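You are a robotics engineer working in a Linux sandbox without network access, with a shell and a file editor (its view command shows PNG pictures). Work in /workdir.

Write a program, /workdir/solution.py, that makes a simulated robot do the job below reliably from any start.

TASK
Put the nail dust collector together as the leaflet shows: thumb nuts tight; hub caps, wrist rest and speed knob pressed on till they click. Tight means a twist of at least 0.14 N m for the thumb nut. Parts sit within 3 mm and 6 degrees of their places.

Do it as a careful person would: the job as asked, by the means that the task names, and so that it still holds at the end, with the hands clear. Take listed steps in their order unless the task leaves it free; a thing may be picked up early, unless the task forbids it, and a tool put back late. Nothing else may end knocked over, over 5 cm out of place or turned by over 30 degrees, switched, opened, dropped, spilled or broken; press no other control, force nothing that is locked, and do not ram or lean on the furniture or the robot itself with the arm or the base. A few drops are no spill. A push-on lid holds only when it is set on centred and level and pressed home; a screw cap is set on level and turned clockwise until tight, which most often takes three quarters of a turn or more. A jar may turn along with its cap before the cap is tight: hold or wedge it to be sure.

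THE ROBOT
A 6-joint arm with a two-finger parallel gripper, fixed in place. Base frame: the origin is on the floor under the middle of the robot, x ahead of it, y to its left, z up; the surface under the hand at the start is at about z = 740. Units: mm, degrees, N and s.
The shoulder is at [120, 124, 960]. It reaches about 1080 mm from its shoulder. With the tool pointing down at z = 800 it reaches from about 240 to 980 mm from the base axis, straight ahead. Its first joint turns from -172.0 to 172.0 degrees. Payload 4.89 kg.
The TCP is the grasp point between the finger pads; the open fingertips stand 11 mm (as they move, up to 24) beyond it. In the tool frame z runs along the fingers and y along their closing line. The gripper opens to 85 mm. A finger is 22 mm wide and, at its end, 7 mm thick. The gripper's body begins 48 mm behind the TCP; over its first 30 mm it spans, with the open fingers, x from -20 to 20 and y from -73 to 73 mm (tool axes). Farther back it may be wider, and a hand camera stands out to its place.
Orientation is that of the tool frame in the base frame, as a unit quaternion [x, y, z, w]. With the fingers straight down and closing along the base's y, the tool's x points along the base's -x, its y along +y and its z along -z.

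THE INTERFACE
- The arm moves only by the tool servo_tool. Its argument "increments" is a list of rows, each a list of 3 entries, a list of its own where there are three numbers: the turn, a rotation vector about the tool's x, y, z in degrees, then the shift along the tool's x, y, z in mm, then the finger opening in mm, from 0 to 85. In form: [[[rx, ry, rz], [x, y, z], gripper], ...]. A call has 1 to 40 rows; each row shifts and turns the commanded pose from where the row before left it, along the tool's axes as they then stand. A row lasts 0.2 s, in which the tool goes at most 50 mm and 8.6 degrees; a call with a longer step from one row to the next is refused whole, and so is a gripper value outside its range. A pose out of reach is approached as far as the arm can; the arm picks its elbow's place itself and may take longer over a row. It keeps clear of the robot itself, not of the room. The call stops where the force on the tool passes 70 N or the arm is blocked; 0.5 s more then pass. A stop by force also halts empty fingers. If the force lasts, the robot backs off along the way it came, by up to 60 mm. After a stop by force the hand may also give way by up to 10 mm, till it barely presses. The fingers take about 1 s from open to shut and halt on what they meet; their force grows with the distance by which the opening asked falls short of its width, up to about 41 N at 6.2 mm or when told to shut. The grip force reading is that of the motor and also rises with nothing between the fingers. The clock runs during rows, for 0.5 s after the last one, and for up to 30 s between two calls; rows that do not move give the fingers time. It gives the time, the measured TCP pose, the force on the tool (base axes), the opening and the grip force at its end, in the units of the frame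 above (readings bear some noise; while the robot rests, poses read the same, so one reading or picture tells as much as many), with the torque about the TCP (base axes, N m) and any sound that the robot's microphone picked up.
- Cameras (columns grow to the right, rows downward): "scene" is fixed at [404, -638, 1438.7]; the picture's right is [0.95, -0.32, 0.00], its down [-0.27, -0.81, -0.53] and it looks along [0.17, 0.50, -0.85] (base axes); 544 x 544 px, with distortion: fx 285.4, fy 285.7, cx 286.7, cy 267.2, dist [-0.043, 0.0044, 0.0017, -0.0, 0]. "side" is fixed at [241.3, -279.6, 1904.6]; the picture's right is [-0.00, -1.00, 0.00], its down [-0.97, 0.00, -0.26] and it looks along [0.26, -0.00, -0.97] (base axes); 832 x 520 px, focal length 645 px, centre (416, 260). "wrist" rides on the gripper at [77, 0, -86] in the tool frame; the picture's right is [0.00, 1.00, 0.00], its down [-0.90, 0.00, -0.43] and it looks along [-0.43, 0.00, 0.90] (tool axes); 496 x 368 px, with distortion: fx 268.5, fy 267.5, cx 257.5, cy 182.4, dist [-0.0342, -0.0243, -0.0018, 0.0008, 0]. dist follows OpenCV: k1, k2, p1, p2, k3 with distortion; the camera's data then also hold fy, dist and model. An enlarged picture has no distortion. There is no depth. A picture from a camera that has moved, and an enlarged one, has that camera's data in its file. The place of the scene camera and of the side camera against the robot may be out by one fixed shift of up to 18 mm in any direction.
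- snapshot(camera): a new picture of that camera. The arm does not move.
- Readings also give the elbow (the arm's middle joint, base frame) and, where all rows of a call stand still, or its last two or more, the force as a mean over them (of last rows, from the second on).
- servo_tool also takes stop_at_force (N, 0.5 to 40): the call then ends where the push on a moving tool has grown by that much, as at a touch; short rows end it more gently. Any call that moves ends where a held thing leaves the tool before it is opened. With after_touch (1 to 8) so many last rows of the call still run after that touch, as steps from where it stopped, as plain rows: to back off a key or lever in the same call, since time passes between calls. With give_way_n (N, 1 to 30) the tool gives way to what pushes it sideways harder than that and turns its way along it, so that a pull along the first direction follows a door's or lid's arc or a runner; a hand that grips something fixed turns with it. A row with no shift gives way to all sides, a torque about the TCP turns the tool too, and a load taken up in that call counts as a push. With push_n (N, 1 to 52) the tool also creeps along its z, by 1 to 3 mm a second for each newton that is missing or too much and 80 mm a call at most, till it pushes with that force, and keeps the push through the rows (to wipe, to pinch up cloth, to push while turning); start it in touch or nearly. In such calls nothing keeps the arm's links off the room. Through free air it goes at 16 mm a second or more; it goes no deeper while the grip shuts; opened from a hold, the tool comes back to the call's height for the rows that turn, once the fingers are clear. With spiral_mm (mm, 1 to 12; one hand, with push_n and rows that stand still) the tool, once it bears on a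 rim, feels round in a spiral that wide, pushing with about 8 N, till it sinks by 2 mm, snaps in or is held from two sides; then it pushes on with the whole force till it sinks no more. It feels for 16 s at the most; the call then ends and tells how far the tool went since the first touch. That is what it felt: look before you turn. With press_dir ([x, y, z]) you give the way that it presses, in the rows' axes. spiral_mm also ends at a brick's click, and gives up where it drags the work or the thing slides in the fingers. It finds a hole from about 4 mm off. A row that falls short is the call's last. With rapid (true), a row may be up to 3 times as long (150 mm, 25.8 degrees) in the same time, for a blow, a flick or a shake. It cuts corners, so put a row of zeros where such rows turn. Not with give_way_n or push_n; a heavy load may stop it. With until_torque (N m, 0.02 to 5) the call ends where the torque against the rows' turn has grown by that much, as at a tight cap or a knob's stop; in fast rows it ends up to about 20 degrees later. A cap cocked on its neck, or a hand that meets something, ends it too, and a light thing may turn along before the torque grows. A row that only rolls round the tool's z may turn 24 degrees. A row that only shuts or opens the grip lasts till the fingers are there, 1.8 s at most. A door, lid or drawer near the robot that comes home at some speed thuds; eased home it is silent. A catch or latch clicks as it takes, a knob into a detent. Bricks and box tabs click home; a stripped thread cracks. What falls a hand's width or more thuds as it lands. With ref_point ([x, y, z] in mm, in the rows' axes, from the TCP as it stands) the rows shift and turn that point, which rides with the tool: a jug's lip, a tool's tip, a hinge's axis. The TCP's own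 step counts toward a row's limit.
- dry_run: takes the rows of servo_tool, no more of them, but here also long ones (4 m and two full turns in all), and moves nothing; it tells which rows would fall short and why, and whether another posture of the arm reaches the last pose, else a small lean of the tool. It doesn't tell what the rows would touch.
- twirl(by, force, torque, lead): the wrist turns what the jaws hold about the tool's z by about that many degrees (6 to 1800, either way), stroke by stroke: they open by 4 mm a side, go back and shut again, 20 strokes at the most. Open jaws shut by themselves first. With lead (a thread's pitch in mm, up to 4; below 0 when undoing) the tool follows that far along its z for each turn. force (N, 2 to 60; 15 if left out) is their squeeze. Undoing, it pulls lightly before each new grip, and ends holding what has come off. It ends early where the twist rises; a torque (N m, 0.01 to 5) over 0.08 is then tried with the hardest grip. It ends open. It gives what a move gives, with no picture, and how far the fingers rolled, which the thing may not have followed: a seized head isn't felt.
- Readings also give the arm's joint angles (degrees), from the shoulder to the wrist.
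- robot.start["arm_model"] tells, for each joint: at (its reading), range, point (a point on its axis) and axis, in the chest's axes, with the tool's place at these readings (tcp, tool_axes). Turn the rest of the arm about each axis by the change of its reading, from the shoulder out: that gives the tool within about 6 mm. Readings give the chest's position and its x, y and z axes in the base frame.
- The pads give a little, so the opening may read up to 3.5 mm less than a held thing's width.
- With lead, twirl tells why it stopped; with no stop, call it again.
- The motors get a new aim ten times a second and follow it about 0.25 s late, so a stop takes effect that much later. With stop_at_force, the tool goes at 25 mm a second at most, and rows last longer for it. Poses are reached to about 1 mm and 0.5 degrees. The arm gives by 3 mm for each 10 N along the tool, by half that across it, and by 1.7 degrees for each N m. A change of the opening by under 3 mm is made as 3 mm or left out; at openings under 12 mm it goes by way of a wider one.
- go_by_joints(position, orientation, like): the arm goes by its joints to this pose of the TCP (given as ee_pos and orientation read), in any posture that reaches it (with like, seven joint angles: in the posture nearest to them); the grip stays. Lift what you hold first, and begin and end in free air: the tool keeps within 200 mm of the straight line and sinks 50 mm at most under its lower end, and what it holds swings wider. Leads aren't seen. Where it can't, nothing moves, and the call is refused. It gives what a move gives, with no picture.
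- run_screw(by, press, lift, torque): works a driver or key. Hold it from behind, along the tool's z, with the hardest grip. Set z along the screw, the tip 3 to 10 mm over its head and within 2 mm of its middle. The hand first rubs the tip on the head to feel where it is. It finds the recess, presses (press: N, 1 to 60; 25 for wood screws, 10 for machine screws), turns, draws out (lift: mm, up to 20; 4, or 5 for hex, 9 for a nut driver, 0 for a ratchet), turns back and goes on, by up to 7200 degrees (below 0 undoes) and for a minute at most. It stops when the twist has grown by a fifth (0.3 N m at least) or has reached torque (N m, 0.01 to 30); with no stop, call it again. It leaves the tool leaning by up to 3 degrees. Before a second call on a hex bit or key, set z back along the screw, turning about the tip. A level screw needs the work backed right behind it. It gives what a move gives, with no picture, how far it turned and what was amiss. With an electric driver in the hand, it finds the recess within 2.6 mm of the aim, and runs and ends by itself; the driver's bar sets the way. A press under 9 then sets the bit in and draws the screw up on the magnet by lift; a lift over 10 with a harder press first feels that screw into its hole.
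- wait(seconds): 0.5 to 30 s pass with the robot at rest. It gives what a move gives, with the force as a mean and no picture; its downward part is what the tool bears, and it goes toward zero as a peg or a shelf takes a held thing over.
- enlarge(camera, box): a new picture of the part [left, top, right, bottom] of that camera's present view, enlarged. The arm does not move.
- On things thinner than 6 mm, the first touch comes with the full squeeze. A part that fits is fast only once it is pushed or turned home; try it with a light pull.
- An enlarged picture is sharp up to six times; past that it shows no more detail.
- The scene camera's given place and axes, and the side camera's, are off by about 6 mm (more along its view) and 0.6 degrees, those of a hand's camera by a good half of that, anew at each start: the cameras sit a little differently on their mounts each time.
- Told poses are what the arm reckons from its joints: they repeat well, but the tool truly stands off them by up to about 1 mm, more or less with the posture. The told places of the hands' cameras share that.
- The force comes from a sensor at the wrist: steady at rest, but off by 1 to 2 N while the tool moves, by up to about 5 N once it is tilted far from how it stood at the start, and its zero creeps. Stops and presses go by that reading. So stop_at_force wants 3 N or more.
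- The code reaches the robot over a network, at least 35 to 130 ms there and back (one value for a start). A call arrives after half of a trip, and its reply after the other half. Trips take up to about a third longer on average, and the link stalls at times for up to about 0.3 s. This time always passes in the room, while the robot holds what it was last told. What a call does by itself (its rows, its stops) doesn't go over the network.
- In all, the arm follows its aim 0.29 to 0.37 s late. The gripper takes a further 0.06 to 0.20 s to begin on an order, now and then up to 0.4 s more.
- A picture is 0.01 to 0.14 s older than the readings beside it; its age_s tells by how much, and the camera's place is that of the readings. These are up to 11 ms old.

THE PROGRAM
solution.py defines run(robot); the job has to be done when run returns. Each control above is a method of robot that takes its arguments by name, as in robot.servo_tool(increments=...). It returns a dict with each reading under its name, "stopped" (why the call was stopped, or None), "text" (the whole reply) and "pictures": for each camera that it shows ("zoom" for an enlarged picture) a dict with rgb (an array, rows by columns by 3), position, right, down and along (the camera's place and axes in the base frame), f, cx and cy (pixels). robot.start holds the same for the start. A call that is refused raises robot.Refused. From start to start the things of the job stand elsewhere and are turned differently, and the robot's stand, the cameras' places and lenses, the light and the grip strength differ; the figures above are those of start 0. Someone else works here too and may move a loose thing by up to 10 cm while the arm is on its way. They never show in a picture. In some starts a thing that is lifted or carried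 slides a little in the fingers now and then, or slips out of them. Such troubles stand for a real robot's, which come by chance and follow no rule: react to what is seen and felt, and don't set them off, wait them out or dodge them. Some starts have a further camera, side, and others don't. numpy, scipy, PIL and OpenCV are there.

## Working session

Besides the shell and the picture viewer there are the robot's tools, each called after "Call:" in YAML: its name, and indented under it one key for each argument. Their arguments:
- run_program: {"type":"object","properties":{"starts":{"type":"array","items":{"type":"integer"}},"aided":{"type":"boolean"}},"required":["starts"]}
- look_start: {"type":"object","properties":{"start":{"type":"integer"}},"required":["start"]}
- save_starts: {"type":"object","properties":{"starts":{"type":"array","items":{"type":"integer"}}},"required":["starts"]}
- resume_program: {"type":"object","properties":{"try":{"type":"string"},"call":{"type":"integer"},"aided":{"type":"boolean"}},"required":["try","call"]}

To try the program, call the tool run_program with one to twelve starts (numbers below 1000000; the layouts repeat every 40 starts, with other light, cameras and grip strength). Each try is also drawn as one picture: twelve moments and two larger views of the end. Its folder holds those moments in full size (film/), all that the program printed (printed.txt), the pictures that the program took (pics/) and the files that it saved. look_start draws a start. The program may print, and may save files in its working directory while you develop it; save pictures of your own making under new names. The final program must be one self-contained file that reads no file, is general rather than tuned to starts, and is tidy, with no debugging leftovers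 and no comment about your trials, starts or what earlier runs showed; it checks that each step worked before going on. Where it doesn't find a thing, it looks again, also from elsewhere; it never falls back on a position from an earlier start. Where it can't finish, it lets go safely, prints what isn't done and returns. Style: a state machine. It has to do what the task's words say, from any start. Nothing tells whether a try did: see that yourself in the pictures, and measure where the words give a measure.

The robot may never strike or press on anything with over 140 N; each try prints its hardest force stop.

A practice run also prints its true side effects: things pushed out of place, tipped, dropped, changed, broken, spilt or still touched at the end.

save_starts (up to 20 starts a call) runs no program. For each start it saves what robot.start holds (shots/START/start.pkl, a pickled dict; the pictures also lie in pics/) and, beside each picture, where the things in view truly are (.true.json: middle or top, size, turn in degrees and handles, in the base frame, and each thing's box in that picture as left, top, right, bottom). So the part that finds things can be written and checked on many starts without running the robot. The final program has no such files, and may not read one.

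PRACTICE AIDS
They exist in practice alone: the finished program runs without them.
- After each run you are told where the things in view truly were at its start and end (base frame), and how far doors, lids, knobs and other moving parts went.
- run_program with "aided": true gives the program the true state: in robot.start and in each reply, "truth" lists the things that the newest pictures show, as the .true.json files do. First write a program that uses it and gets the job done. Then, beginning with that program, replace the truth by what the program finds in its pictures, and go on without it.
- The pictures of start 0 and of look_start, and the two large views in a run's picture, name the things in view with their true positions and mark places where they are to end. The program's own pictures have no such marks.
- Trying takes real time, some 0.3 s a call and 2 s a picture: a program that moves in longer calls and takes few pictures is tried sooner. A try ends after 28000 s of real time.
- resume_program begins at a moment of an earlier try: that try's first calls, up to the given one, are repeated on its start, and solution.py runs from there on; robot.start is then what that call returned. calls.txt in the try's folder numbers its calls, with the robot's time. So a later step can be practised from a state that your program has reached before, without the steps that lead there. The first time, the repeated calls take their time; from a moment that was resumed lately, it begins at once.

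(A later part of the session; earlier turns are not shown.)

```bash
cd /workdir; cat src/a_geometry.py src/b_parts.py
```

```text
"""Puts the nail dust collector together as its leaflet shows.

Every part is known as a set of convex solids. The hand camera finds the parts by colour and then fits
their outlines; the same solids keep the arm clear of things. A state machine (class Job) takes the
parts one by one through locate, pick, carry, insert, fasten and check.
Units: mm, degrees, N. Poses are 4 x 4 matrices in the base frame.
"""
import itertools
import math
from dataclasses import dataclass
from functools import cached_property

import cv2
import numpy as np
from numpy.linalg import inv, norm
from scipy import ndimage
from scipy.spatial import ConvexHull
from scipy.spatial.transform import Rotation

TABLE_Z = 740.0
UP = np.array([0.0, 0.0, 1.0])


# ---------------------------------------------------------------- geometry

def shift(x=0.0, y=0.0, z=0.0):
    pose = np.eye(4)
    pose[:3, 3] = x, y, z
    return pose


def turn(x=0.0, y=0.0, z=0.0):
    """A turn by this rotation vector."""
    pose = np.eye(4)
    pose[:3, :3] = cv2.Rodrigues(np.radians([float(x), float(y), float(z)]))[0]
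    return pose


def flat(x, y, z, yaw=0.0):
    return shift(x, y, z) @ turn(z=yaw)


def nudge(step):
    """The pose for six numbers: a shift, then a rotation vector."""
    return shift(*step[:3]) @ turn(*step[3:])


def steps_of(pose):
    return np.r_[pose[:3, 3], Rotation.from_matrix(pose[:3, :3]).as_rotvec(degrees=True)]


def apply(pose, points):
    return np.asarray(points, float) @ pose[:3, :3].T + pose[:3, 3]


def unit(vectors):
    return vectors / np.maximum(norm(vectors, axis=-1, keepdims=True), 1e-9)


def wrap(angle, period=360.0):
    return (angle + period / 2) % period - period / 2


def yaw_of(pose):
    return math.degrees(math.atan2(pose[1, 0], pose[0, 0]))


def tilt_of(pose):
    return math.degrees(math.acos(np.clip(pose[2, 2], -1, 1)))


def heading(angle):
    return np.array([math.cos(math.radians(angle)), math.sin(math.radians(angle)), 0.0])


def hand_down(position, yaw, lean=0.0):
    """A tool pose with the fingers down and the camera looking toward yaw; lean swings the fingers that way."""
    return flat(*position, yaw) @ turn(y=180.0 - lean)


class Solid:
    """A convex piece of a thing. Only pieces that are 'sharp' lend their outline to a fit."""

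    def __init__(self, points, colour, sharp=True):
        self.points = np.asarray(points, float)
        self.planes = np.unique(ConvexHull(self.points).equations.round(5), axis=0)
        self.low, self.high = self.points.min(0), self.points.max(0)
        self.colour, self.sharp = colour, sharp

    def skin(self, spacing):
        """Points along all edges of the piece, at most this far apart."""
        pairs = {tuple(sorted(pair)) for face in ConvexHull(self.points).simplices
                 for pair in itertools.combinations(face, 2)}
        points = np.vstack([np.linspace(*self.points[[a, b]], 2 + int(norm(self.points[a] - self.points[b]) / spacing))
                            for a, b in pairs])
        return points[np.unique((points / (0.6 * spacing)).round(), axis=0, return_index=True)[1]]

    @cached_property
    def rim(self):
        return self.points if norm(self.high - self.low) < 100 else np.vstack([self.points, self.skin(25)])

    def distance(self, points):
        """How far each point is from the piece (a lower bound); below zero within it."""
        across = (points @ self.planes[:, :3].T + self.planes[:, 3]).max(1)
        return np.where(across > 0, np.maximum(across, norm(points - np.clip(points, self.low, self.high), axis=1)), across)

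    def inside(self, count):
        """Random points within the piece."""
        points = np.random.default_rng(0).uniform(self.low, self.high, (200 * count, 3))
        return points[self.distance(points) < 0][:count]


def box(xs, ys, zs, colour, sharp=True):
    return Solid(list(itertools.product(xs, ys, zs)), colour, sharp)


def lathe(rings, colour, at=(0, 0), sharp=True):
    """A round piece from its (radius, height) rings."""
    return Solid([radius * heading(angle) + (*at, z) for radius, z in rings for angle in range(0, 360, 12)],
                 colour, sharp)


def cushion(half_x, half_y, zs, fillet, colour):
    arc = (0, 22.5, 45, 67.5, 90)
    corner = [(half_x - fillet, half_y - fillet, (zs[1] - zs[0]) / 2 - fillet)
              + fillet * (math.cos(math.radians(up)) * heading(around) + math.sin(math.radians(up)) * UP)
              for up in arc for around in arc]
    points = np.vstack([np.array(corner) * signs for signs in itertools.product((1, -1), repeat=3)])
    return Solid(points + UP * sum(zs) / 2, colour)


def walls(half_x, half_y, thickness, zs, colour, at=(0, 0)):
    (x, y), inner_x, inner_y = at, half_x - thickness, half_y - thickness
    return ([box((x + s * inner_x, x + s * half_x), (y - half_y, y + half_y), zs, colour) for s in (1, -1)]
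            + [box((x - half_x, x + half_x), (y + s * inner_y, y + s * half_y), zs, colour) for s in (1, -1)])


# ---------------------------------------------------------------- the parts

class Kind:
    """A sort of thing. Its frame has its origin under its middle, on the face that it stands on.

    period: the turn after which it looks the same (0 for round things).
    grips: (width, direction of closing in its frame or None for any, height of the fingertips).
    spare_grips: the same, for use only when it has tipped over.
    """

    def __init__(self, name, solids, period, grips=(), spare_grips=()):
        self.name, self.solids, self.period, self.grips, self.spare_grips = name, solids, period, grips, spare_grips
        self.low = np.min([solid.low for solid in solids], axis=0)
        self.high = np.max([solid.high for solid in solids], axis=0)
        self.radius = max(norm(solid.points[:, :2], axis=1).max() for solid in solids)
        self.height, self.is_large = self.high[2], self.radius > 45
        self.skin = np.vstack([solid.skin(8.0 if self.is_large else 4.0) for solid in solids])
        self.corners = self.skin[ConvexHull(self.skin).vertices]

    @cached_property
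    def filling(self):
        """Points spread through the thing, in random order, and their colours."""
        solids = [solid for solid in self.solids if solid.sharp and solid.colour != "hole"]
        areas = np.array([ConvexHull(solid.points).area for solid in solids])
        groups = [solid.inside(math.ceil(200 * share)) for solid, share in zip(solids, areas / areas.sum())]
        colours = np.repeat([solid.colour for solid in solids], [len(group) for group in groups])
        order = np.random.default_rng(0).permutation(len(colours))
        return np.vstack(groups)[order], colours[order]


@dataclass(eq=False)
class Thing:
    kind: Kind
    pose: np.ndarray

    @property
    def place(self):
        return self.pose[:3, 3]

    @property
    def middle(self):
        return apply(self.pose, UP * self.kind.height / 2)

    @property
    def is_upright(self):
        return tilt_of(self.pose) < 4

    @property
    def is_on_table(self):
        return self.is_upright and self.place[2] < TABLE_Z + 2

    @property
    def skin(self):
        return apply(self.pose, self.kind.skin)

    @property
    def bottom(self):
        return self.skin[:, 2].min()

    def distance(self, points):
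        """How far each point is from the thing (a lower bound)."""
        local = apply(inv(self.pose), points)
        result = norm(local - np.clip(local, self.kind.low, self.kind.high), axis=1)
        near = np.flatnonzero(result < 80)
        if len(near):
            result[near] = np.min([solid.distance(local[near]) for solid in self.kind.solids], axis=0)
        return result


def hole(radius, z):
    return lathe([(radius, z - 0.03), (radius, z + 0.03)], "hole")


NUT_PITCH, NUT_TORQUE = 0.8, 0.2
GRILLE_SLATS = [(x, y, 3) for x in (-80, 80) for y in (-20, 0, 20)]
POCKETS = [(46, 27), (-46, 27)]
STUDS = [(109, 59), (-109, -5), (-109, 59), (109, -5)]


def base_solids():
    solids = [box((-122, 122), (-87, 87), (5, 12), "white"),
              box((-122, 122), (-87, -35.5), (5.5, 34), "white"),
              lathe([(3, 34), (3, 44), (2, 45)], "steel", (88, -61))]
    solids += [lathe([(5, 34), (5, 45), (4, 46)], "steel", (x, -61)) for x in (-75, 25)]
    solids += [lathe([(2.5, 12), (2.5, 107), (1.5, 108)], "steel", at) for at in STUDS]
    solids += [box((x - 12, x + 12), (y - 2, y + 2), (12, 22), "white", False) for x in (-60, 60) for y in (-26, 80)]
    for at in POCKETS:
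        solids += walls(21.4, 21.4, 3, (12, 20), "black", at)
    return solids


def rotor_solids():
    def blade(middle, span):
        return Solid([(14.5 + 23.7 * s) * heading(middle + 13 * s + u * (24 - 4.8 * s)) + UP * (5.9 + 3.7 * u + dz)
                      for s in span for u in (-1, -0.5, 0, 0.5, 1) for dz in (-0.5, 0.5)], "teal")

    return ([lathe([(14.9, 0), (14.9, 18)], "teal"), hole(3.35, 0), hole(3.35, 18)]
            + [blade(k * 360 / 7, span) for k in range(7) for span in ((0, 0.5), (0.5, 1))])


BASE = Kind("base", base_solids(), 360)
MOTOR = Kind("fan motor", [box((-18, 18), (-18, 18), (0, 6.5), "black"),
                           lathe([(16, 6.5), (16, 22.5), (15, 23.5)], "steel"),
                           lathe([(6, 23.5), (6, 25.5)], "gold"),
                           lathe([(3, 25.5), (3, 51), (2, 52)], "steel", sharp=False)], 90, [(32, None, 11)])
ROTOR = Kind("fan rotor", rotor_solids(), 360 / 7, [(30, None, 11.5)], [(75, None, 2)])
CAP = Kind("hub cap", [lathe([(9, 0), (9, 10.8), (6.3, 12), (3, 12.8), (0.1, 13)], "red"), hole(3.3, 0)], 0, [(18, None, 2.5)])
DUCT = Kind("fan duct", walls(96, 50, 2.8, (0, 83), "white") + [box((-2, 2), (-48, 48), (21, 59.5), "white")],
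            180, [(4, 0, 47)])
FILTER = Kind("filter", walls(91.9, 45.9, 4.1, (0, 9.8), "black")
              + [box((-89, 89), (-43, 43), (1, 8), "paper"), box((-3, 3), (-41, 41), (3, 22), "black")],
              180, [(6, 0, 11.5)])
GRILLE = Kind("grille", [box((-119.5, 119.5), (-52.2, 52.2), (0, 3), "copper"), box((-6, 6), (-23.5, 23.5), (3, 16), "copper")],
              180, [(12, 0, 4.5), (48, 90, 4.5)])
NUT = Kind("thumb nut", [lathe([(9.8, 3.5), (9.8, 13)], "black"), lathe([(6.5, 0), (6.5, 3.5)], "black"),
                         hole(3, 0), hole(3, 13)], 0, [(20, None, 3)])
KNOB = Kind("speed knob", [lathe([(12.7, 0), (12.7, 14.5), (11, 15.5), (0.1, 16)], "gold"), hole(3.3, 0)], 0, [(26, None, 3)])
REST = Kind("wrist rest", [box((-74.7, 74.7), (-20.8, 20.8), (0, 15), "black"),
                           cushion(75.9, 22.4, (15, 54), 8.2, "plum")], 180, [(45, 90, 40)])
LEAFLET = Kind("leaflet", [Solid([(x + dx, y, z) for x, z in ((0, 0), (151, 262)) for dx in (0, 3) for y in (-212, 212)],
                                 "white")], 360)
BEHIND_LEAFLET = Kind("stand and wall", [
    Solid([(x, y, z) for x, z in ((3, 0), (154, 262), (180, 0)) for y in (-211, 211)], "white", False),
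    box((185, 300), (-900, 900), (0, 700), "table", False)], 360)
PARTS = (DUCT, GRILLE, FILTER, REST, ROTOR, MOTOR, KNOB, CAP, NUT)


@dataclass(eq=False)
class Seat:
    """Where a part belongs, in the frame of the base. The other figures are heights of the part over that place.

    hover: from here it goes straight down. guide: here it meets what guides it. entered: below this it is in.
    """
    kind: Kind
    pose: np.ndarray
    hover: float
    guide: float
    entered: float = 1.5
    joint: str = "loose"


def leaflet_steps():
    return ([Seat(MOTOR, shift(*at, 12), 45, 8) for at in POCKETS]
            + [Seat(ROTOR, shift(*at, 38), 75, 26) for at in POCKETS]
            + [Seat(CAP, shift(*at, 56), 40, 8, 4.5, "click") for at in POCKETS]
            + [Seat(DUCT, shift(0, 27, 12), 115, 10),
               Seat(FILTER, shift(0, 27, 72.5), 70, 22.5),
               Seat(GRILLE, shift(0, 27, 95), 60, 13)]
            + [Seat(NUT, shift(*at, 98), 40, 10, 6.5, "thread") for at in STUDS]
            + [Seat(KNOB, shift(88, -61, 34), 40, 11, 6, "click"),
               Seat(REST, shift(-25, -61, 34), 90, 12, 7, "click")])


class Scene:
    """What is known to stand on the table. homes holds the things as they first stood on it."""

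    def __init__(self):
        self.base = self.leaflet = None
        self.loose, self.filled, self.homes = [], [], []
        self.empty = leaflet_steps()

    def on_base(self, seat):
        return Thing(seat.kind, self.base.pose @ seat.pose)

    def assembly(self):
        """The base and all that is on it, as one kind of thing."""
        return Kind(BASE.name, BASE.solids + [Solid(apply(seat.pose, solid.points), solid.colour, solid.sharp)
                                              for seat in self.filled for solid in seat.kind.solids], 360)

    def finished(self):
        """What will stand there when the job is done."""
        return [thing for thing in self.things() if thing not in self.loose] + [*map(self.on_base, self.empty)]

    def things(self, but=None):
        things = [self.leaflet, Thing(BEHIND_LEAFLET, self.leaflet.pose)] if self.leaflet else []
        things += [self.base, *map(self.on_base, self.filled)] if self.base else []
        return [thing for thing in things + self.loose
                if not (but and thing.kind is but.kind and norm(thing.place - but.place) < 5)]
```

```bash
cd /workdir; cat src/g_job.py src/h_run.py
```

```text
# ---------------------------------------------------------------- the job

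class Job:
    """The state machine. Each state does one step, checks it and returns the next state."""

    PATIENCE = 500
    RUN_DOWN = 1500
    PARALLAX = shift(x=-1.0)

    def __init__(self, robot):
        self.robot, self.arm, self.scene = robot, Arm(robot), Scene()
        self.eye, self.pilot = Eye(robot, self.arm), Pilot(self.arm, self.scene)
        self.scout = Scout(self.eye, self.pilot)
        self.slack, self.views = [], []
        self.part = self.grasp = self.setting = self.whereabouts = None
        self.patience, self.tries, self.regrasps = self.PATIENCE, 0, 0

    @property
    def seat(self):
        return self.scene.empty[0]

    def step(self, state):
        """Runs one state. Whatever goes wrong in it is a setback, from which the hand is first got clear.

        Every step uses up some patience, and a setback more, so that the job always ends.
        """
        ending = state in (self.give_up, self.finish, self.report)
        if self.patience <= 0 and not ending:
            return self.give_up
        self.patience -= 1
        try:
            return state()
        except Exception as trouble:
            print(f"{state.__name__}: {trouble}")
            if self.arm.load:
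                self.whereabouts = self.arm.held.place
            if isinstance(trouble, Slip):
                self.arm.load = None
            self.patience -= 12
            return self.report if ending else self.recover

    # ---- finding things

    def survey(self):
        """Finds the leaflet's stand and the base."""
        scene, scout = self.scene, self.scout
        self.arm.set_fingers(85)
        self.pilot.rise(scout.HEIGHT - self.arm.pose[2, 3])
        scene.base, self.views = None, []
        for number in (0, 1):
            self.views += scout.overview(number)
            known, scene.leaflet = scene.leaflet, None
            scene.leaflet = scout.spot(LEAFLET, self.views, scout.TABLE, 0.07) or known
            scene.base = scout.spot(BASE, self.views, scout.TABLE) if scene.leaflet else None
            if scene.base:
                return self.calibrate
        raise Trouble("the base isn't to be seen")

    def calibrate(self):
        """Views the base from several sides, which tells both its place and how the camera sits."""
        scene = self.scene
        views = self.scout.circle(scene.base.place + 20 * UP, [scene.base], (320, 235))
        others = scene.things(but=scene.base)
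        base, scene.base = fit(views, scene.base, others, (12, 12, 0, 0, 0, 5))[0], None
        mount, base, quality = calibrate(views, base, others)
        if quality < 0.6:
            raise Trouble("the base isn't where it was seen")
        self.eye.mount, scene.base = mount, base
        for view in self.views:
            view.mount = mount
        scene.leaflet = fit(self.views, scene.leaflet, [base], (10, 10, 0, 0, 0, 2))[0]
        scene.homes.append(base)
        return self.inventory

    def inventory(self):
        """Finds the loose parts."""
        scout = self.scout
        scout.take_stock(self.views, scout.TABLE)
        if scout.missing():
            scout.take_stock(self.views + scout.overview(1), scout.TABLE)
        return self.choose

    def search(self):
        """Looks afresh round the place where the part was last known to be, then over the whole table."""
        scene, scout, views = self.scene, self.scout, []
        self.arm.set_fingers(85)
        scene.loose = [part for part in scene.loose if part is not self.part]
        trusted = list(scene.loose)
        if self.whereabouts is not None:
            place = np.r_[self.whereabouts[:2], TABLE_Z + 20 + max((kind.height for kind in scout.missing()), default=0)]
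            views = scout.circle(place)
            if not self.refit_base(views):
                scout.find_base(views)
            if self.setting is not None and self.book(views):
                return self.choose
            scene.loose = [part for part in trusted if norm(part.place - place) > 130 or not part.is_on_table]
            if scout.recount(views, (place, 260), trusted):
                return self.choose
        for number in (0, 1):
            views += scout.overview(number)
            trusted += scene.loose
            scene.loose = [part for part in scene.loose if not part.is_on_table]
            if scout.recount(views, scout.TABLE, trusted):
                break
        if scene.empty and not any(part.kind is self.seat.kind for part in scene.loose):
            raise Trouble(f"the {self.seat.kind.name} isn't to be seen")
        return self.choose

    def find_base(self):
        """Looks for the base, after it has been moved."""
        self.patience -= 12
        self.pilot.rise(max(0, TABLE_Z + 250 - self.arm.pose[2, 3]))
        if not self.scout.find_base(self.scout.circle(self.scene.base.place + 100 * UP)):
            raise Trouble("the base isn't to be seen")
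        return self.carry if self.arm.load else self.choose

    def refit_base(self, views, others=()):
        """Corrects the pose of the base; false if the views show that it isn't about where it was."""
        scene = self.scene
        others = [*scene.things(but=scene.base), *others]
        if shown(views, scene.base, others) < 60:
            return True
        base, quality = refit(views, scene.base, others, [(3, 3, 0, 0, 0, 1.5), (12, 12, 0, 0, 0, 6)])
        if quality > 0.5:
            scene.base = base
        return quality > 0.5

    # ---- taking a part

    def choose(self):
        """Takes the leaflet's next step; but first clears up parts that would be hard to get at later."""
        if self.slack and not (self.scene.empty and self.seat.kind is NUT):
            return self.revisit
        if not self.scene.empty:
            return self.finish
        parts = sorted(self.scene.loose, key=lambda part: self.arm.kinematics.polar(part.place)[0])
        due = (part for part in parts if part.kind is self.seat.kind)
        self.part = next(itertools.chain(filter(self.is_better_moved, parts), due), None)
        return self.locate if self.part else self.search

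    def is_better_moved(self, part):
        if part.is_on_table and (part.kind.is_large or self.pilot.is_handy(part)):
            return False
        grasp = self.way_to_take(part)
        return bool(grasp) and self.pilot.free_spot(part, grasp.pose, grasp.width) is not None

    def suits(self, load, width):
        seat = self.seat
        return (load.kind is not seat.kind
                or self.pilot.best_setting(self.scene.on_base(seat).pose, load, width, seat.hover) is not None)

    def way_to_take(self, part):
        if part not in self.scene.loose and part.kind is not NUT:
            return self.pilot.best_press(part)
        return (self.pilot.best_grasp(part, self.suits)
                or part.kind is GRILLE and part.is_on_table and self.pilot.best_touch(part))

    def plan_grasp(self):
        self.grasp = self.way_to_take(self.part)
        if not self.grasp:
            raise Trouble(f"the {self.part.kind.name} can't be reached")
        return self.grasp

    def stand_over(self, grasp):
        things = self.scene.things()
        inward = -heading(self.arm.kinematics.polar(grasp.pose[:3, 3])[1])
        stands = [shift(*(up * UP + nearer * inward)) @ grasp.pose @ shift(z=-back)
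                  for nearer in (0, 15, 30) for back, up in ((100, 0), (70, 40), (40, 70), (70, 0))]
        self.pilot.travel(max(stands, key=lambda pose: min(15, self.pilot.room(pose, things))))

    def locate(self):
        """Looks at the part from close by, unless it is tipped and has just been inspected."""
        part, kind = self.part, self.part.kind
        self.whereabouts = part.place
        grasp = self.plan_grasp()
        self.stand_over(grasp)
        self.arm.set_fingers(grasp.opening)
        if part.is_upright:
            views, others = [self.eye.look([part], 14)], self.scene.things(but=part)
            spread = (12, 12, 0, 0, 0, min(kind.period / 2, 12 if kind.is_large else 45))
            found, quality = fit(views, part, others, spread)
            if quality < 0.45 or likeness(views, found, others)[0] < 0.3:
                raise Trouble(f"the {kind.name} isn't where it was seen")
            part.pose = found.pose
            grasp = self.plan_grasp()
        if grasp.opening != self.arm.opening:
            self.arm.set_fingers(grasp.opening)
        self.pilot.travel(grasp.above)
        return self.pick if grasp.width else self.draw_near

    def draw_near(self):
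        """Presses on the slats of a grille that is too far off to be grasped, and draws it nearer."""
        arm, pull = self.arm, self.pilot.best_pull(self.part, self.grasp.pose)
        arm.slide(shift(z=-3) @ self.grasp.pose, stride=3, stop_at_force=5)
        arm.slide(shift(*pull) @ arm.aim, stride=4, push_n=15, press_dir=(-arm.aim[2, :3]).tolist())
        self.pilot.rise(120)
        self.whereabouts = self.part.place + pull
        self.patience -= 12
        return self.search

    def pick(self):
        arm, part, grasp = self.arm, self.part, self.grasp
        if arm.slide(grasp.pose, stride=3, stop_at_force=6):
            raise Trouble(f"the fingers met something on their way to the {part.kind.name}")
        arm.set_fingers(max(0, grasp.width - 10))
        if not arm.is_gripping or arm.gap > grasp.width + (4 if part.is_upright else 7):
            raise Trouble(f"the fingers didn't close on the {part.kind.name}")
        found = Thing(part.kind, arm.pose @ shift(y=-apply(inv(arm.pose), part.middle)[1]) @ inv(arm.pose) @ part.pose)
        if part.is_upright:
            spreads = [(play, 1, 0, 0, 0, min(1.5 * play, part.kind.period)) for play in (1, 4)]
            found, quality = refit([self.eye.look([part], 6)], found, self.scene.things(but=part), spreads,
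                                   flat(*found.place, yaw_of(arm.pose)))
            if quality < 0.4:
                raise Trouble(f"the {part.kind.name} doesn't sit well in the fingers")
        self.scene.loose.remove(part)
        arm.load, self.tries = Thing(part.kind, inv(arm.pose) @ found.pose), 0
        if part.is_on_table or self.scene.base.distance(part.skin * (1, 1, 0) + UP * (TABLE_Z + 10)).min() > 5:
            self.pilot.rise(20)
        elif self.pilot.rise(max(20, TABLE_Z + 125 - part.bottom), stop_at_force=15):
            arm.load = None
            raise Trouble(f"the {part.kind.name} is stuck")
        is_square = not grasp.lean and (part.is_upright or part.kind in (DUCT, FILTER, GRILLE))
        return self.carry if is_square and part.kind is self.seat.kind else self.set_down

    def set_down(self):
        """Sets the part down where it can be taken afresh, or else where it came from.

        One that can't be stood upright is let fall toward that.
        """
        arm = self.arm
        tool = self.pilot.free_spot(arm.held, arm.pose, self.grasp.width)
        is_sure = self.part.is_upright and tool is not None
        tool = self.grasp.pose if tool is None else tool
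        self.pilot.travel(shift(z=20) @ tool)
        arm.slide(shift(z=-2) @ tool, stride=2, stop_at_force=4)
        held = arm.held
        self.let_go(12)
        self.regrasps += 1
        self.patience -= 12 * (self.regrasps > 6)
        self.part, self.whereabouts = Thing(held.kind, flat(*held.place[:2], TABLE_Z, yaw_of(held.pose))), held.middle
        self.scene.loose.append(self.part)
        return self.choose if is_sure else self.search

    def let_go(self, spare):
        """Opens the fingers, by less where there is no room for them, and draws them back."""
        arm, width = self.arm, self.grasp.width
        arm.load = None
        if self.pilot.room(arm.pose, self.scene.things(but=self.part), width + spare) < -2:
            spare = 5
        if arm.opening < width + spare:
            arm.set_fingers(max(14, width + spare))
        arm.slide(arm.pose @ shift(z=-self.grasp.approach), stride=8)

    # ---- fitting a part

    def tool_at(self, height):
        """The pose of the tool that holds the part this far over its seat."""
        return self.scene.base.pose @ shift(z=height) @ self.setting @ inv(self.arm.load.pose) @ self.PARALLAX

    def height(self):
        """How far the held part is over its seat."""
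        return self.arm.held.place[2] - TABLE_Z - self.seat.pose[2, 3]

    def carry(self):
        seat = self.seat
        target = self.pilot.best_setting(self.scene.on_base(seat).pose, self.arm.load, self.grasp.width, seat.hover)
        if target is None:
            raise Trouble(f"the hand has no room at the place of the {self.seat.kind.name}")
        self.setting = inv(self.scene.base.pose) @ target
        self.pilot.travel(self.tool_at(self.seat.hover))
        return self.align

    def refit_load(self, view):
        """Corrects the pose of the part in the hand, in which it may have slid or swung."""
        arm, held, things = self.arm, self.arm.held, self.scene.things()
        frame = arm.pose @ shift(z=tip_length(arm.gap) - 5)
        spreads = [(0.4, 0.4, 1, 0.2, 0.3, min(0.6, held.kind.period)), (0.7, 0.7, 7, 0.3, 0.5, 1), (4, 1, 7, 1, 12, 2)]
        best, quality = refit([view], held, things, spreads, frame)
        if quality < 0.4:
            raise Trouble(f"the {held.kind.name} has moved in the fingers")
        arm.load = Thing(held.kind, inv(arm.pose) @ best.pose)

    def align(self):
        """Finds how the part sits in the hand, and where the base is now."""
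        near = self.eye.look([self.arm.held, self.scene.on_base(self.seat)], 8)
        self.refit_load(near)
        if not self.refit_base([self.eye.look(), near], [self.arm.held]):
            self.tries += 1
            return self.find_base if self.tries < 3 else self.recover
        return self.insert

    def insert(self):
        """Lowers the part till it bears, and feels for the hole if it has come down on a rim."""
        arm, seat = self.arm, self.seat
        arm.heard = ""
        arm.slide(self.tool_at(seat.hover))
        if not arm.slide(self.tool_at(seat.guide + 5), stride=5, stop_at_force=5):
            arm.slide(self.tool_at(-3), stride=1.5, stop_at_force=5)
        if self.height() > seat.entered and seat.joint == "click":
            arm.push(10)
        if self.height() > seat.entered:
            arm.push(10, spiral_mm=4)
        if self.height() > seat.entered or self.height() < -2.3:
            self.refit_load(self.eye.look([arm.held], 8))
        if self.height() > seat.entered or self.height() < -2.3:
            self.pilot.rise(seat.hover - self.height())
            self.tries += 1
            if self.tries > 1:
                raise Trouble(f"the {seat.kind.name} doesn't go in")
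            return self.align
        return {"loose": self.release, "click": self.press, "thread": self.screw}[seat.joint]

    def press(self):
        """Brings a part that has wandered back over its seat, and presses it on."""
        arm = self.arm
        aside = (arm.pose - self.tool_at(self.height()))[:3, 3]
        if norm(aside) > 1.5:
            arm.slide(shift(*(unit(aside) - aside)) @ arm.pose, stride=1.5)
        if not arm.has_clicked:
            arm.push(30)
        return self.release

    def screw(self):
        """Runs the nut most of the way down; a single tight nut would lever the grille up."""
        self.arm.load, left, tight = None, self.RUN_DOWN, False
        while left > 30 and not tight:
            angle, tight = self.arm.twirl(min(left, 750))
            left -= max(angle, 100)
        return self.release

    def release(self):
        self.part = Thing(self.seat.kind, self.scene.base.pose @ self.setting)
        self.whereabouts = self.part.place
        self.let_go(8)
        return self.check

    def check(self):
        """Looks whether the part sits in its place."""
        near = self.eye.look([self.part], 12)
        if not (self.refit_base([self.eye.look(), near], [self.part]) and self.book([near])):
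            raise Trouble(f"the {self.seat.kind.name} doesn't sit in its place")
        return self.choose

    def book(self, views):
        """Counts the seat as filled if the views show its part in it; tells whether they do."""
        scene, seat, kind = self.scene, self.seat, self.seat.kind
        rise = 3 if seat.joint == "thread" else 0
        due = Thing(kind, scene.base.pose @ shift(z=rise) @ self.setting)
        twist = 26 if kind is ROTOR else min(2, kind.period)
        spreads = [(play, play, min(play, 3) + rise / 2, min(play, 3), min(play, 3), twist)
                   for play in ((1, 3, 10) if len(views) > 1 else (1, 3))]
        found, quality = refit(views, due, scene.things(), spreads)
        off = steps_of(inv(due.pose) @ found.pose)
        if quality < 0.5 or norm(off[:3]) > 3.5 or norm(off[3:5]) > 5:
            return False
        seat.pose = seat.pose @ turn(z=yaw_of(inv(scene.base.pose) @ found.pose))
        scene.filled.append(scene.empty.pop(0))
        if seat.joint == "thread" or seat.joint == "click" and not self.arm.has_clicked:
            self.slack.append(seat)
        self.whereabouts, self.setting, self.regrasps = None, None, 0
        return True

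    # ---- making parts fast

    def revisit(self):
        """Goes to a part that is in its place but isn't fast yet."""
        seat = self.slack[0]
        self.part = self.scene.on_base(seat)
        self.stand_over(self.plan_grasp())
        if not self.refit_base([self.eye.look()]):
            return self.find_base
        self.part = self.scene.on_base(seat)
        grasp = self.plan_grasp()
        self.arm.set_fingers(grasp.opening)
        self.pilot.travel(grasp.above)
        return self.tighten if seat.joint == "thread" else self.press_home

    def press_home(self):
        """Presses on top of a part with shut fingers, till it clicks or plainly is home already."""
        arm, touch = self.arm, self.grasp
        arm.heard = ""
        arm.slide(shift(z=-3) @ touch.pose, stride=2, stop_at_force=5)
        for force in (30, 45):
            if not arm.has_clicked:
                arm.push(force)
        height = arm.pose[2, 3] - touch.pose[2, 3]
        arm.slide(touch.above, stride=8)
        if not arm.has_clicked and height > 1.5:
            raise Trouble(f"the {self.part.kind.name} doesn't click")
        self.slack.pop(0)
        return self.choose

    def tighten(self):
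        """Tightens a nut. The nuts take turns crosswise till none of them gives any more."""
        arm, seat, grasp = self.arm, self.slack[0], self.grasp
        if arm.slide(shift(z=1) @ grasp.pose, stride=3, stop_at_force=6):
            raise Trouble("the fingers met something on their way to a thumb nut")
        turned, tight = 0, False
        while not tight and turned < 3000:
            angle, tight = arm.twirl(750)
            turned += max(angle, 0 if tight else 100)
        self.let_go(8)
        if not tight:
            raise Trouble("a thumb nut doesn't get tight")
        self.slack = self.slack[1:] + ([seat] if turned > 90 else [])
        return self.choose

    # ---- setbacks, and the end

    def recover(self):
        """Gets the hand clear after a step has failed."""
        arm = self.arm
        if arm.load:
            self.pilot.rise(np.clip(TABLE_Z + 300 - arm.pose[2, 3], 1, 40))
            return self.set_down
        arm.set_fingers(arm.gap + 8)
        self.pilot.rise(max(10, TABLE_Z + 250 - arm.pose[2, 3]))
        return self.search if self.scene.base else self.survey

    def give_up(self):
        if self.arm.load:
            self.pilot.rise(40)
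            self.set_down()
        return self.finish

    def finish(self):
        self.pilot.rise(max(10, TABLE_Z + 300 - self.arm.pose[2, 3]))
        return self.report

    def report(self):
        left = ([f"make the {seat.kind.name} fast" for seat in self.slack]
                + [f"fit the {seat.kind.name}" for seat in self.scene.empty])
        print("Not done: " + ", ".join(left) if left else "The dust collector is put together.")


def run(robot):
    job = Job(robot)
    state = job.survey
    while state:
        state = job.step(state)
```

```bash
cd /workdir; cat src/f_pilot.py
```

```text
@dataclass(eq=False)
class Grasp:
    """A pose of the hand at a part; a mere touch has no width. flaw tells how much worse it holds than others."""
    pose: np.ndarray
    width: float
    opening: float
    lean: float
    approach: float
    flaw: float = 0.0

    @property
    def above(self):
        return self.pose @ shift(z=-self.approach)


def ranked(options, rate):
    """The options that have a rating, best first."""
    rated = [(rate(option), option) for option in options]
    return [option for _, option in sorted((pair for pair in rated if pair[0] is not None), key=lambda pair: -pair[0])]


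def righting(part, tool, width, most):
    """The motion that sets a held part over the origin, as nearly upright as a lean of the hand up to most makes it."""
    axis = tool[:3, :3].T @ part.pose[:3, 2]
    lean = min(math.acos(np.clip(-axis[2], -1, 1)), math.radians(most))
    top = tool[:3, :3] @ (math.sin(lean) * unit(axis * (1, 1, 0) + (1e-3, 0, 0)) - math.cos(lean) * UP)
    motion = turn(*unit(np.cross(top, UP)) * math.degrees(math.acos(min(1, top[2])))) @ shift(*-part.middle)
    lowest = min(apply(motion, part.skin)[:, 2].min(), lowest_of_hand(motion @ tool, width) - 1)
    return shift(z=-lowest) @ motion


class Pilot:
    """Finds clear ways for the arm, and poses for the hand."""

    def __init__(self, arm, scene):
        self.arm, self.scene = arm, scene

    def room(self, pose, things, gap=None, load=None):
        solution = self.arm.kinematics.solve(pose)
        if solution is None:
            return -math.inf
        return clearance(pose, self.arm.gap if gap is None else gap, solution[1], things, load)

    def roll(self, pose):
        """How far the wrist has to roll to get to this pose."""
        solution = self.arm.kinematics.solve(pose)
        return abs(solution[0][5] - self.arm.reply["joint angles"][6]) if solution else 360

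    def corners(self, goal):
        """Ways to the goal as lists of corners: straight, else over the top, else drawn in toward the robot too."""
        yield [goal]
        ends = (self.arm.aim, goal)
        top = max(pose[2, 3] for pose in ends)
        for inward in (0, 40, -60, 120, 250):
            for height in np.arange(top, max(top + 1, TABLE_Z + 440), 35):
                way = []
                for pose in ends:
                    radius, bearing = self.arm.kinematics.polar(pose[:3, 3])
                    back = min(inward, max(0, radius - 450)) * heading(bearing)
                    way.append(shift(*(UP * (height - pose[2, 3]) - back)) @ pose)
                yield way + [goal]

    def travel(self, goal):
        arm, things = self.arm, self.scene.things()
        ends = (arm.aim, goal)
        least = [self.room(pose, things, load=arm.load) for pose in ends]

        def is_clear(pose):
            needed = min(15, *(room - 1 + 0.2 * norm(pose[:2, 3] - end[:2, 3]) for room, end in zip(least, ends)))
            room = self.room(pose, things, load=arm.load)
            return room > -math.inf and room >= needed

        for way in self.corners(goal) if least[1] > -math.inf else ():
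            legs = [arm.between(a, b, 22 if arm.load else 32) for a, b in zip([ends[0], *way], way)]
            if all(is_clear(pose) for leg in legs for pose in leg[::-1]):
                poses = [pose for leg in legs for pose in (*leg, leg[-1])]
                stopped = arm.send(arm.rows(poses) + arm.still(1))
                if stopped:
                    raise Trouble(f"the arm was stopped on its way ({stopped})")
                return
        raise Trouble("there is no clear way for the arm")

    def rise(self, height, **options):
        """Goes up by this much; where the arm is at full stretch, toward the robot too. Returns why it stopped short."""
        pose, kinematics = self.arm.pose, self.arm.kinematics
        inward = -heading(kinematics.polar(pose[:3, 3])[1])
        goals = [shift(*(height * UP + back * inward)) @ pose for back in (0, 3, 6, 12, 25, 50, 100)]
        goal = next((goal for goal in goals if kinematics.solve(goal)), goals[0])
        return self.arm.slide(goal, stride=max(5, height / 6), **options)

    def grasps(self, part, lean, spare):
        """All grasps of an upright part with the fingers leaning this much from its axis, either way."""
        for width, closing, height in part.kind.grips:
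            yaws = np.arange(0, 360, 15 if lean < 30 else 5) if closing is None else (closing + 90, closing + 270)
            for yaw, sign in itertools.product(yaws, (1, -1) if lean else (1,)):
                toward_corner = min(6, 0.4 * lean)
                touch = UP * (height + (11 - toward_corner) * math.sin(math.radians(lean)))
                pose = hand_down(touch, yaw, sign * lean) @ shift(x=-sign * toward_corner, z=-tip_length(width))
                yield Grasp(part.pose @ pose, width, max(14, width + spare), lean, part.kind.height + 12)

    def odd_grasps(self, part, lean, spare):
        """The same for a part that is tipped. Fingers that come from across its axis may also take it by its ends."""
        kind = part.kind
        holds = [(width, closing, 4 + (min(height, 16) if lean > 90 else height), 0)
                 for width, closing, height in (*kind.grips, *kind.spare_grips)]
        holds += [(kind.height, None, kind.height / 2, 90)] if lean == 90 and kind not in (MOTOR, DUCT) else []
        for (width, closing, height, roll), sign in itertools.product(holds, (1, -1)):
            for yaw in range(0, 360, 15) if closing is None else (closing + 90, closing + 270):
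                aim = part.pose @ hand_down(UP * height, yaw, sign * lean) @ turn(z=roll)
                for depth, aside in itertools.product((6, 3, 0.5), (0, 6, -6)) if tilt_of(aim) > 132 else ():
                    pose = aim @ shift(x=aside, z=depth - tip_length(width))
                    if lowest_of_hand(pose, width) > TABLE_Z + 2:
                        yield Grasp(pose, width, np.clip(width + spare, 14, 85), lean, min(kind.radius, 30) + kind.height + 12,
                                    0.5 * abs(aside) - depth + 10 * norm(aim[2, 1]) + roll / 20)

    def rate(self, grasp, things):
        """Higher for more room and less rolling of the wrist; None if the hand can't get there."""
        kinematics = self.arm.kinematics
        if kinematics.solve(shift(*3 * heading(kinematics.polar(grasp.pose[:3, 3])[1])) @ grasp.pose):
            poses = (grasp.pose, grasp.above, shift(z=20) @ grasp.pose)
            room = min(self.room(pose, things, grasp.opening) for pose in poses)
            if room > 2.5:
                return min(room, 12) - self.roll(grasp.pose) / 60 - grasp.flaw
        return None

    def is_handy(self, part):
        """Whether upright fingers will get at the part however far the collector has grown."""
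        things = self.scene.finished()
        return any(self.rate(grasp, things) is not None for grasp in self.grasps(part, 0, 10))

    def best_grasp(self, part, suits=lambda load, width: True):
        """The most upright clear grasp, or None; suits(load, width) tells whether the part can be fitted that way."""
        things = self.scene.things(but=part)
        grasps = self.grasps if part.is_upright else self.odd_grasps
        leans = (0, 8, 15, 22, 30, 35, 38, 41, 45) if part.is_upright else range(0, 181, 15)
        for lean, spare in itertools.product(leans, (18, 10)):
            for grasp in ranked(grasps(part, lean, spare), lambda grasp: self.rate(grasp, things)):
                if (self.room(grasp.pose, [part], grasp.opening) > 0.5 if lean or not part.is_upright
                        else suits(Thing(part.kind, inv(grasp.pose) @ part.pose), grasp.width)):
                    return grasp
        return None

    def best_press(self, part):
        """Where the shut fingers can press on top of the part; or None."""
        things, top = self.scene.things(but=part), part.place + (part.kind.height + tip_length(0)) * UP
        touches = [Grasp(hand_down(top, yaw), 0, 0, 0, 20) for yaw in range(0, 360, 15)]
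        return next(iter(ranked(touches, lambda touch: self.rate(touch, things))), None)

    def best_touch(self, part):
        """Where the shut fingers can press on the near slats of the grille, to draw it nearer; or None."""
        things, polar = self.scene.things(but=part), self.arm.kinematics.polar
        spot = min(apply(part.pose, GRILLE_SLATS), key=lambda spot: polar(spot)[0])
        for lean in (15, 25, 35, 45):
            touches = [Grasp(hand_down(spot, polar(spot)[1] + yaw + 90 - 90 * sign, sign * lean)
                             @ shift(x=-11 * sign, z=-tip_length(0)), 0, 0, lean, 30)
                       for yaw in range(-30, 31, 15) for sign in (1, -1)]
            for touch in ranked(touches, lambda touch: self.rate(touch, things)):
                if self.best_pull(part, touch.pose) is not None:
                    return touch
        return None

    def best_pull(self, part, tool):
        """The shift by which the hand draws the part nearer and keeps it clear of other things; or None."""
        things, bearing = self.scene.things(but=part), self.arm.kinematics.polar(part.place)[1]

        def rate(pull):
            room = min(min(self.room(pose @ tool, things, 0),
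                           *(thing.distance(apply(pose, part.skin)).min() for thing in things))
                       for pose in (shift(*pull / 2), shift(*pull)))
            return min(room, 12) - pull @ heading(bearing) / 5 if room > 2.5 else None

        pulls = [-length * heading(bearing + angle) for length in (70, 45, 25) for angle in range(-45, 46, 15)]
        return next(iter(ranked(pulls, rate)), None)

    def best_setting(self, target, load, width, hover):
        """The load's pose at the target, turned so that the hand has most room; None if it has none."""
        things = self.scene.things()

        def rate(pose):
            tool = pose @ inv(load.pose)
            room = min(self.room(shift(z=z) @ tool, things, width + 6) for z in (0, hover))
            return min(room, 12) - self.roll(tool) / 60 if room > -5 else None

        poses = [target @ turn(z=yaw) for yaw in np.arange(0, 359, load.kind.period if load.kind.period >= 90 else 15)]
        return next(iter(ranked(poses, rate)), None)

    def free_spot(self, part, tool, width):
        """Where on the table the hand, holding the part so, can set it down well within reach; or None."""
        things = self.scene.finished() + [other for other in self.scene.loose if other is not part]
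        table = ConvexHull(np.vstack([thing.skin for thing in self.scene.homes])[:, :2]).equations
        spots = np.array([(x, y, TABLE_Z) for x in range(300, 900, 20) for y in range(-800, 400, 20)])
        spots = spots[[480 < self.arm.kinematics.polar(spot)[0] < 860 for spot in spots]]
        spots = spots[np.argsort(norm(spots - part.place, axis=1))]
        space = np.min([thing.distance(spots + 2 * UP) for thing in things], axis=0) - part.kind.high[:2].min()
        space[(spots[:, :2] @ table[:, :2].T + table[:, 2]).max(1) > -part.kind.high[:2].min()] = 0
        homes = [(home.place, yaw_of(home.pose) - yaw_of(part.pose) + yaw)
                 for home in self.scene.homes if home.kind is part.kind for yaw in (0, 180)]
        levels = [righting(part, tool, width + 12, most) for most in ((50,) if part.is_upright else (70, 60, 50, 35))]
        levels = [level for level in levels[:-1] if apply(level, part.skin)[:, 2].min() < 9] + levels[-1:]
        for level, margin in itertools.product(levels, (30, 12, 6) if part.is_upright else (45, 20, 8)):
            places = itertools.product(spots[space > margin][:150], (0, 30, -30, 60, -60, 90, -90, 135, -135, 180))
            for spot, yaw in itertools.chain(places, homes):
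                move = flat(*spot, yaw) @ level
                outline, hand = apply(move, part.skin), move @ tool
                poses = (hand, hand @ shift(z=-40), shift(z=100) @ hand @ shift(z=-40))
                if ((outline[:, :2] @ table[:, :2].T + table[:, 2]).max() < 0.1 * part.kind.radius
                        and all(map(self.arm.kinematics.solve, poses))
                        and all(thing.distance(outline).min() > margin for thing in things)
                        and all(self.room(pose, things, width + 12) > 7 for pose in poses)
                        and self.is_handy(Thing(part.kind, flat(*spot, yaw_of(move @ part.pose))))):
                    return hand
        return None


class Scout:
    """Looks round, and finds things in what it saw."""

    ROUNDS = (((430, 0, 0), (770, 0, 0), (770, -23, 0), (770, -46, 0), (560, -55, 0), (430, -28, 0)),
              ((600, -70, 60), (800, -50, 100), (800, -20, 165), (800, 10, -110), (600, 20, -60), (560, -20, -165)))
    HEIGHT = TABLE_Z + 370
    TABLE = ((720, -230), (520, 720))

    def __init__(self, eye, pilot):
        self.eye, self.pilot, self.arm, self.scene = eye, pilot, pilot.arm, pilot.scene

    def scan(self, poses, things=()):
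        views = []
        for pose in poses:
            if self.pilot.room(pose, self.scene.things(), load=self.arm.load) > 15:
                self.pilot.travel(pose)
                views.append(self.eye.look(things, 15))
                views[-1].hiding += [self.arm.held] if self.arm.load else []
        return views

    def overview(self, number):
        """Views of the whole table; the second round is from other sides."""
        root = self.arm.kinematics.root * (1, 1, 0)
        return self.scan(hand_down(root + radius * heading(bearing) + self.HEIGHT * UP, bearing + yaw)
                         for radius, bearing, yaw in self.ROUNDS[number])

    def circle(self, place, things=(), distances=(290,)):
        """Views of one place from all the sides that the arm can get to, from these distances in turn."""
        radius, bearing = self.arm.kinematics.polar(place)
        sides = (((0, 15), (75, 0), (150, -10), (0, -25), (-85, 0), (-170, -10)) if radius < 800 else
                 ((0, 15), (45, 15), (90, 0), (0, -10), (-45, 15), (-90, 0)))
        poses = []
        for (yaw, lean), distance in zip(sides, itertools.cycle(distances)):
            pose = hand_down((0, 0, 0), bearing + yaw, lean)
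            camera = pose @ CAMERA
            pose[:3, 3] = place - max(0, radius - 850) * heading(bearing) - distance * camera[:3, 2] - camera[:3, 3]
            poses.append(pose)
        return self.scan(poses, things)

    def spot(self, kind, views, patch, least=0.15):
        """The likeliest unknown thing of this kind that stands on this patch (middle, half size) of the table."""
        known, cell = self.scene.things(), np.clip(kind.radius / 35 + 2.7, 3, 8)
        chart = Chart(views, known, *patch, cell)
        spread = (2 * cell + 3, 2 * cell + 3, 0, 0, 0, min(kind.period / 2, np.clip(600 / kind.radius, 4, 30)))
        best = None
        for score, pose in chart.guesses(Thing(kind, shift(z=TABLE_Z)), 5):
            for yaw in (0, 180) if kind.name == BASE.name else (0,):
                thing, quality = fit(views, Thing(kind, pose @ turn(z=yaw)), known, spread)
                merit = score * quality * likeness(views, thing, known)[0]
                if merit > least and not is_taken(thing, known):
                    least, best = merit, thing
        return best

    def missing(self):
        """The kinds of which too few loose parts are known, once for each part."""
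        scene = self.scene
        return [kind for kind in PARTS for _ in
                range(sum(seat.kind is kind for seat in scene.empty) - sum(part.kind is kind for part in scene.loose))]

    def take_stock(self, views, patch):
        """Adds the missing parts that stand on this patch of the table; returns them."""
        found = []
        for kind in self.missing():
            part = self.spot(kind, views, patch)
            if part:
                found.append(part)
                self.scene.loose.append(part)
                self.scene.homes.append(Thing(kind, part.pose))
        return found

    def inspect(self, guess):
        """Looks at what may be a part from all sides, and adds it as it lies; tells whether it is one."""
        views = self.circle(guess.middle, [guess], (290 + guess.kind.radius / 2,))
        part = settle(views, guess.kind, guess.middle, self.scene.things())
        self.scene.loose += [part] if part else []
        return bool(part)

    def find_fallen(self, views, patch):
        """Adds the missing parts that lie tipped over, or on top of other things."""
        low, high = np.subtract(patch[0][:2], patch[1]), np.add(patch[0][:2], patch[1])
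        for kind in self.missing():
            block = Block(views, self.scene.things(), kind, (*low, TABLE_Z), (*high, TABLE_Z + 130 + kind.height),
                          np.clip(kind.radius / 20 + 3.5, 4, 7))
            for _ in range(3):
                score, guess = max((block.guess(tilt) for tilt in tilts(kind)), key=lambda pair: pair[0])
                if score < 0.3 or self.inspect(guess):
                    break
                block.rule_out(guess.middle)

    def recount(self, views, patch, trusted):
        """Finds the missing parts, and inspects all but those that stand as before; tells whether all are known."""
        for part in self.take_stock(views, patch):
            if not any(part.kind is old.kind and norm(part.place - old.place) < 8 for old in trusted):
                self.scene.loose.remove(part)
                self.inspect(part)
        self.find_fallen(views, patch)
        return not self.missing()

    def find_base(self, views):
        """Finds the base anew, with all that is on it; tells whether it was found."""
        scene, old = self.scene, self.scene.base
        assembly, scene.base = scene.assembly(), None
        found = self.spot(assembly, views, (old.place, 280))
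        scene.base = Thing(BASE, found.pose) if found else old
        return bool(found)
```

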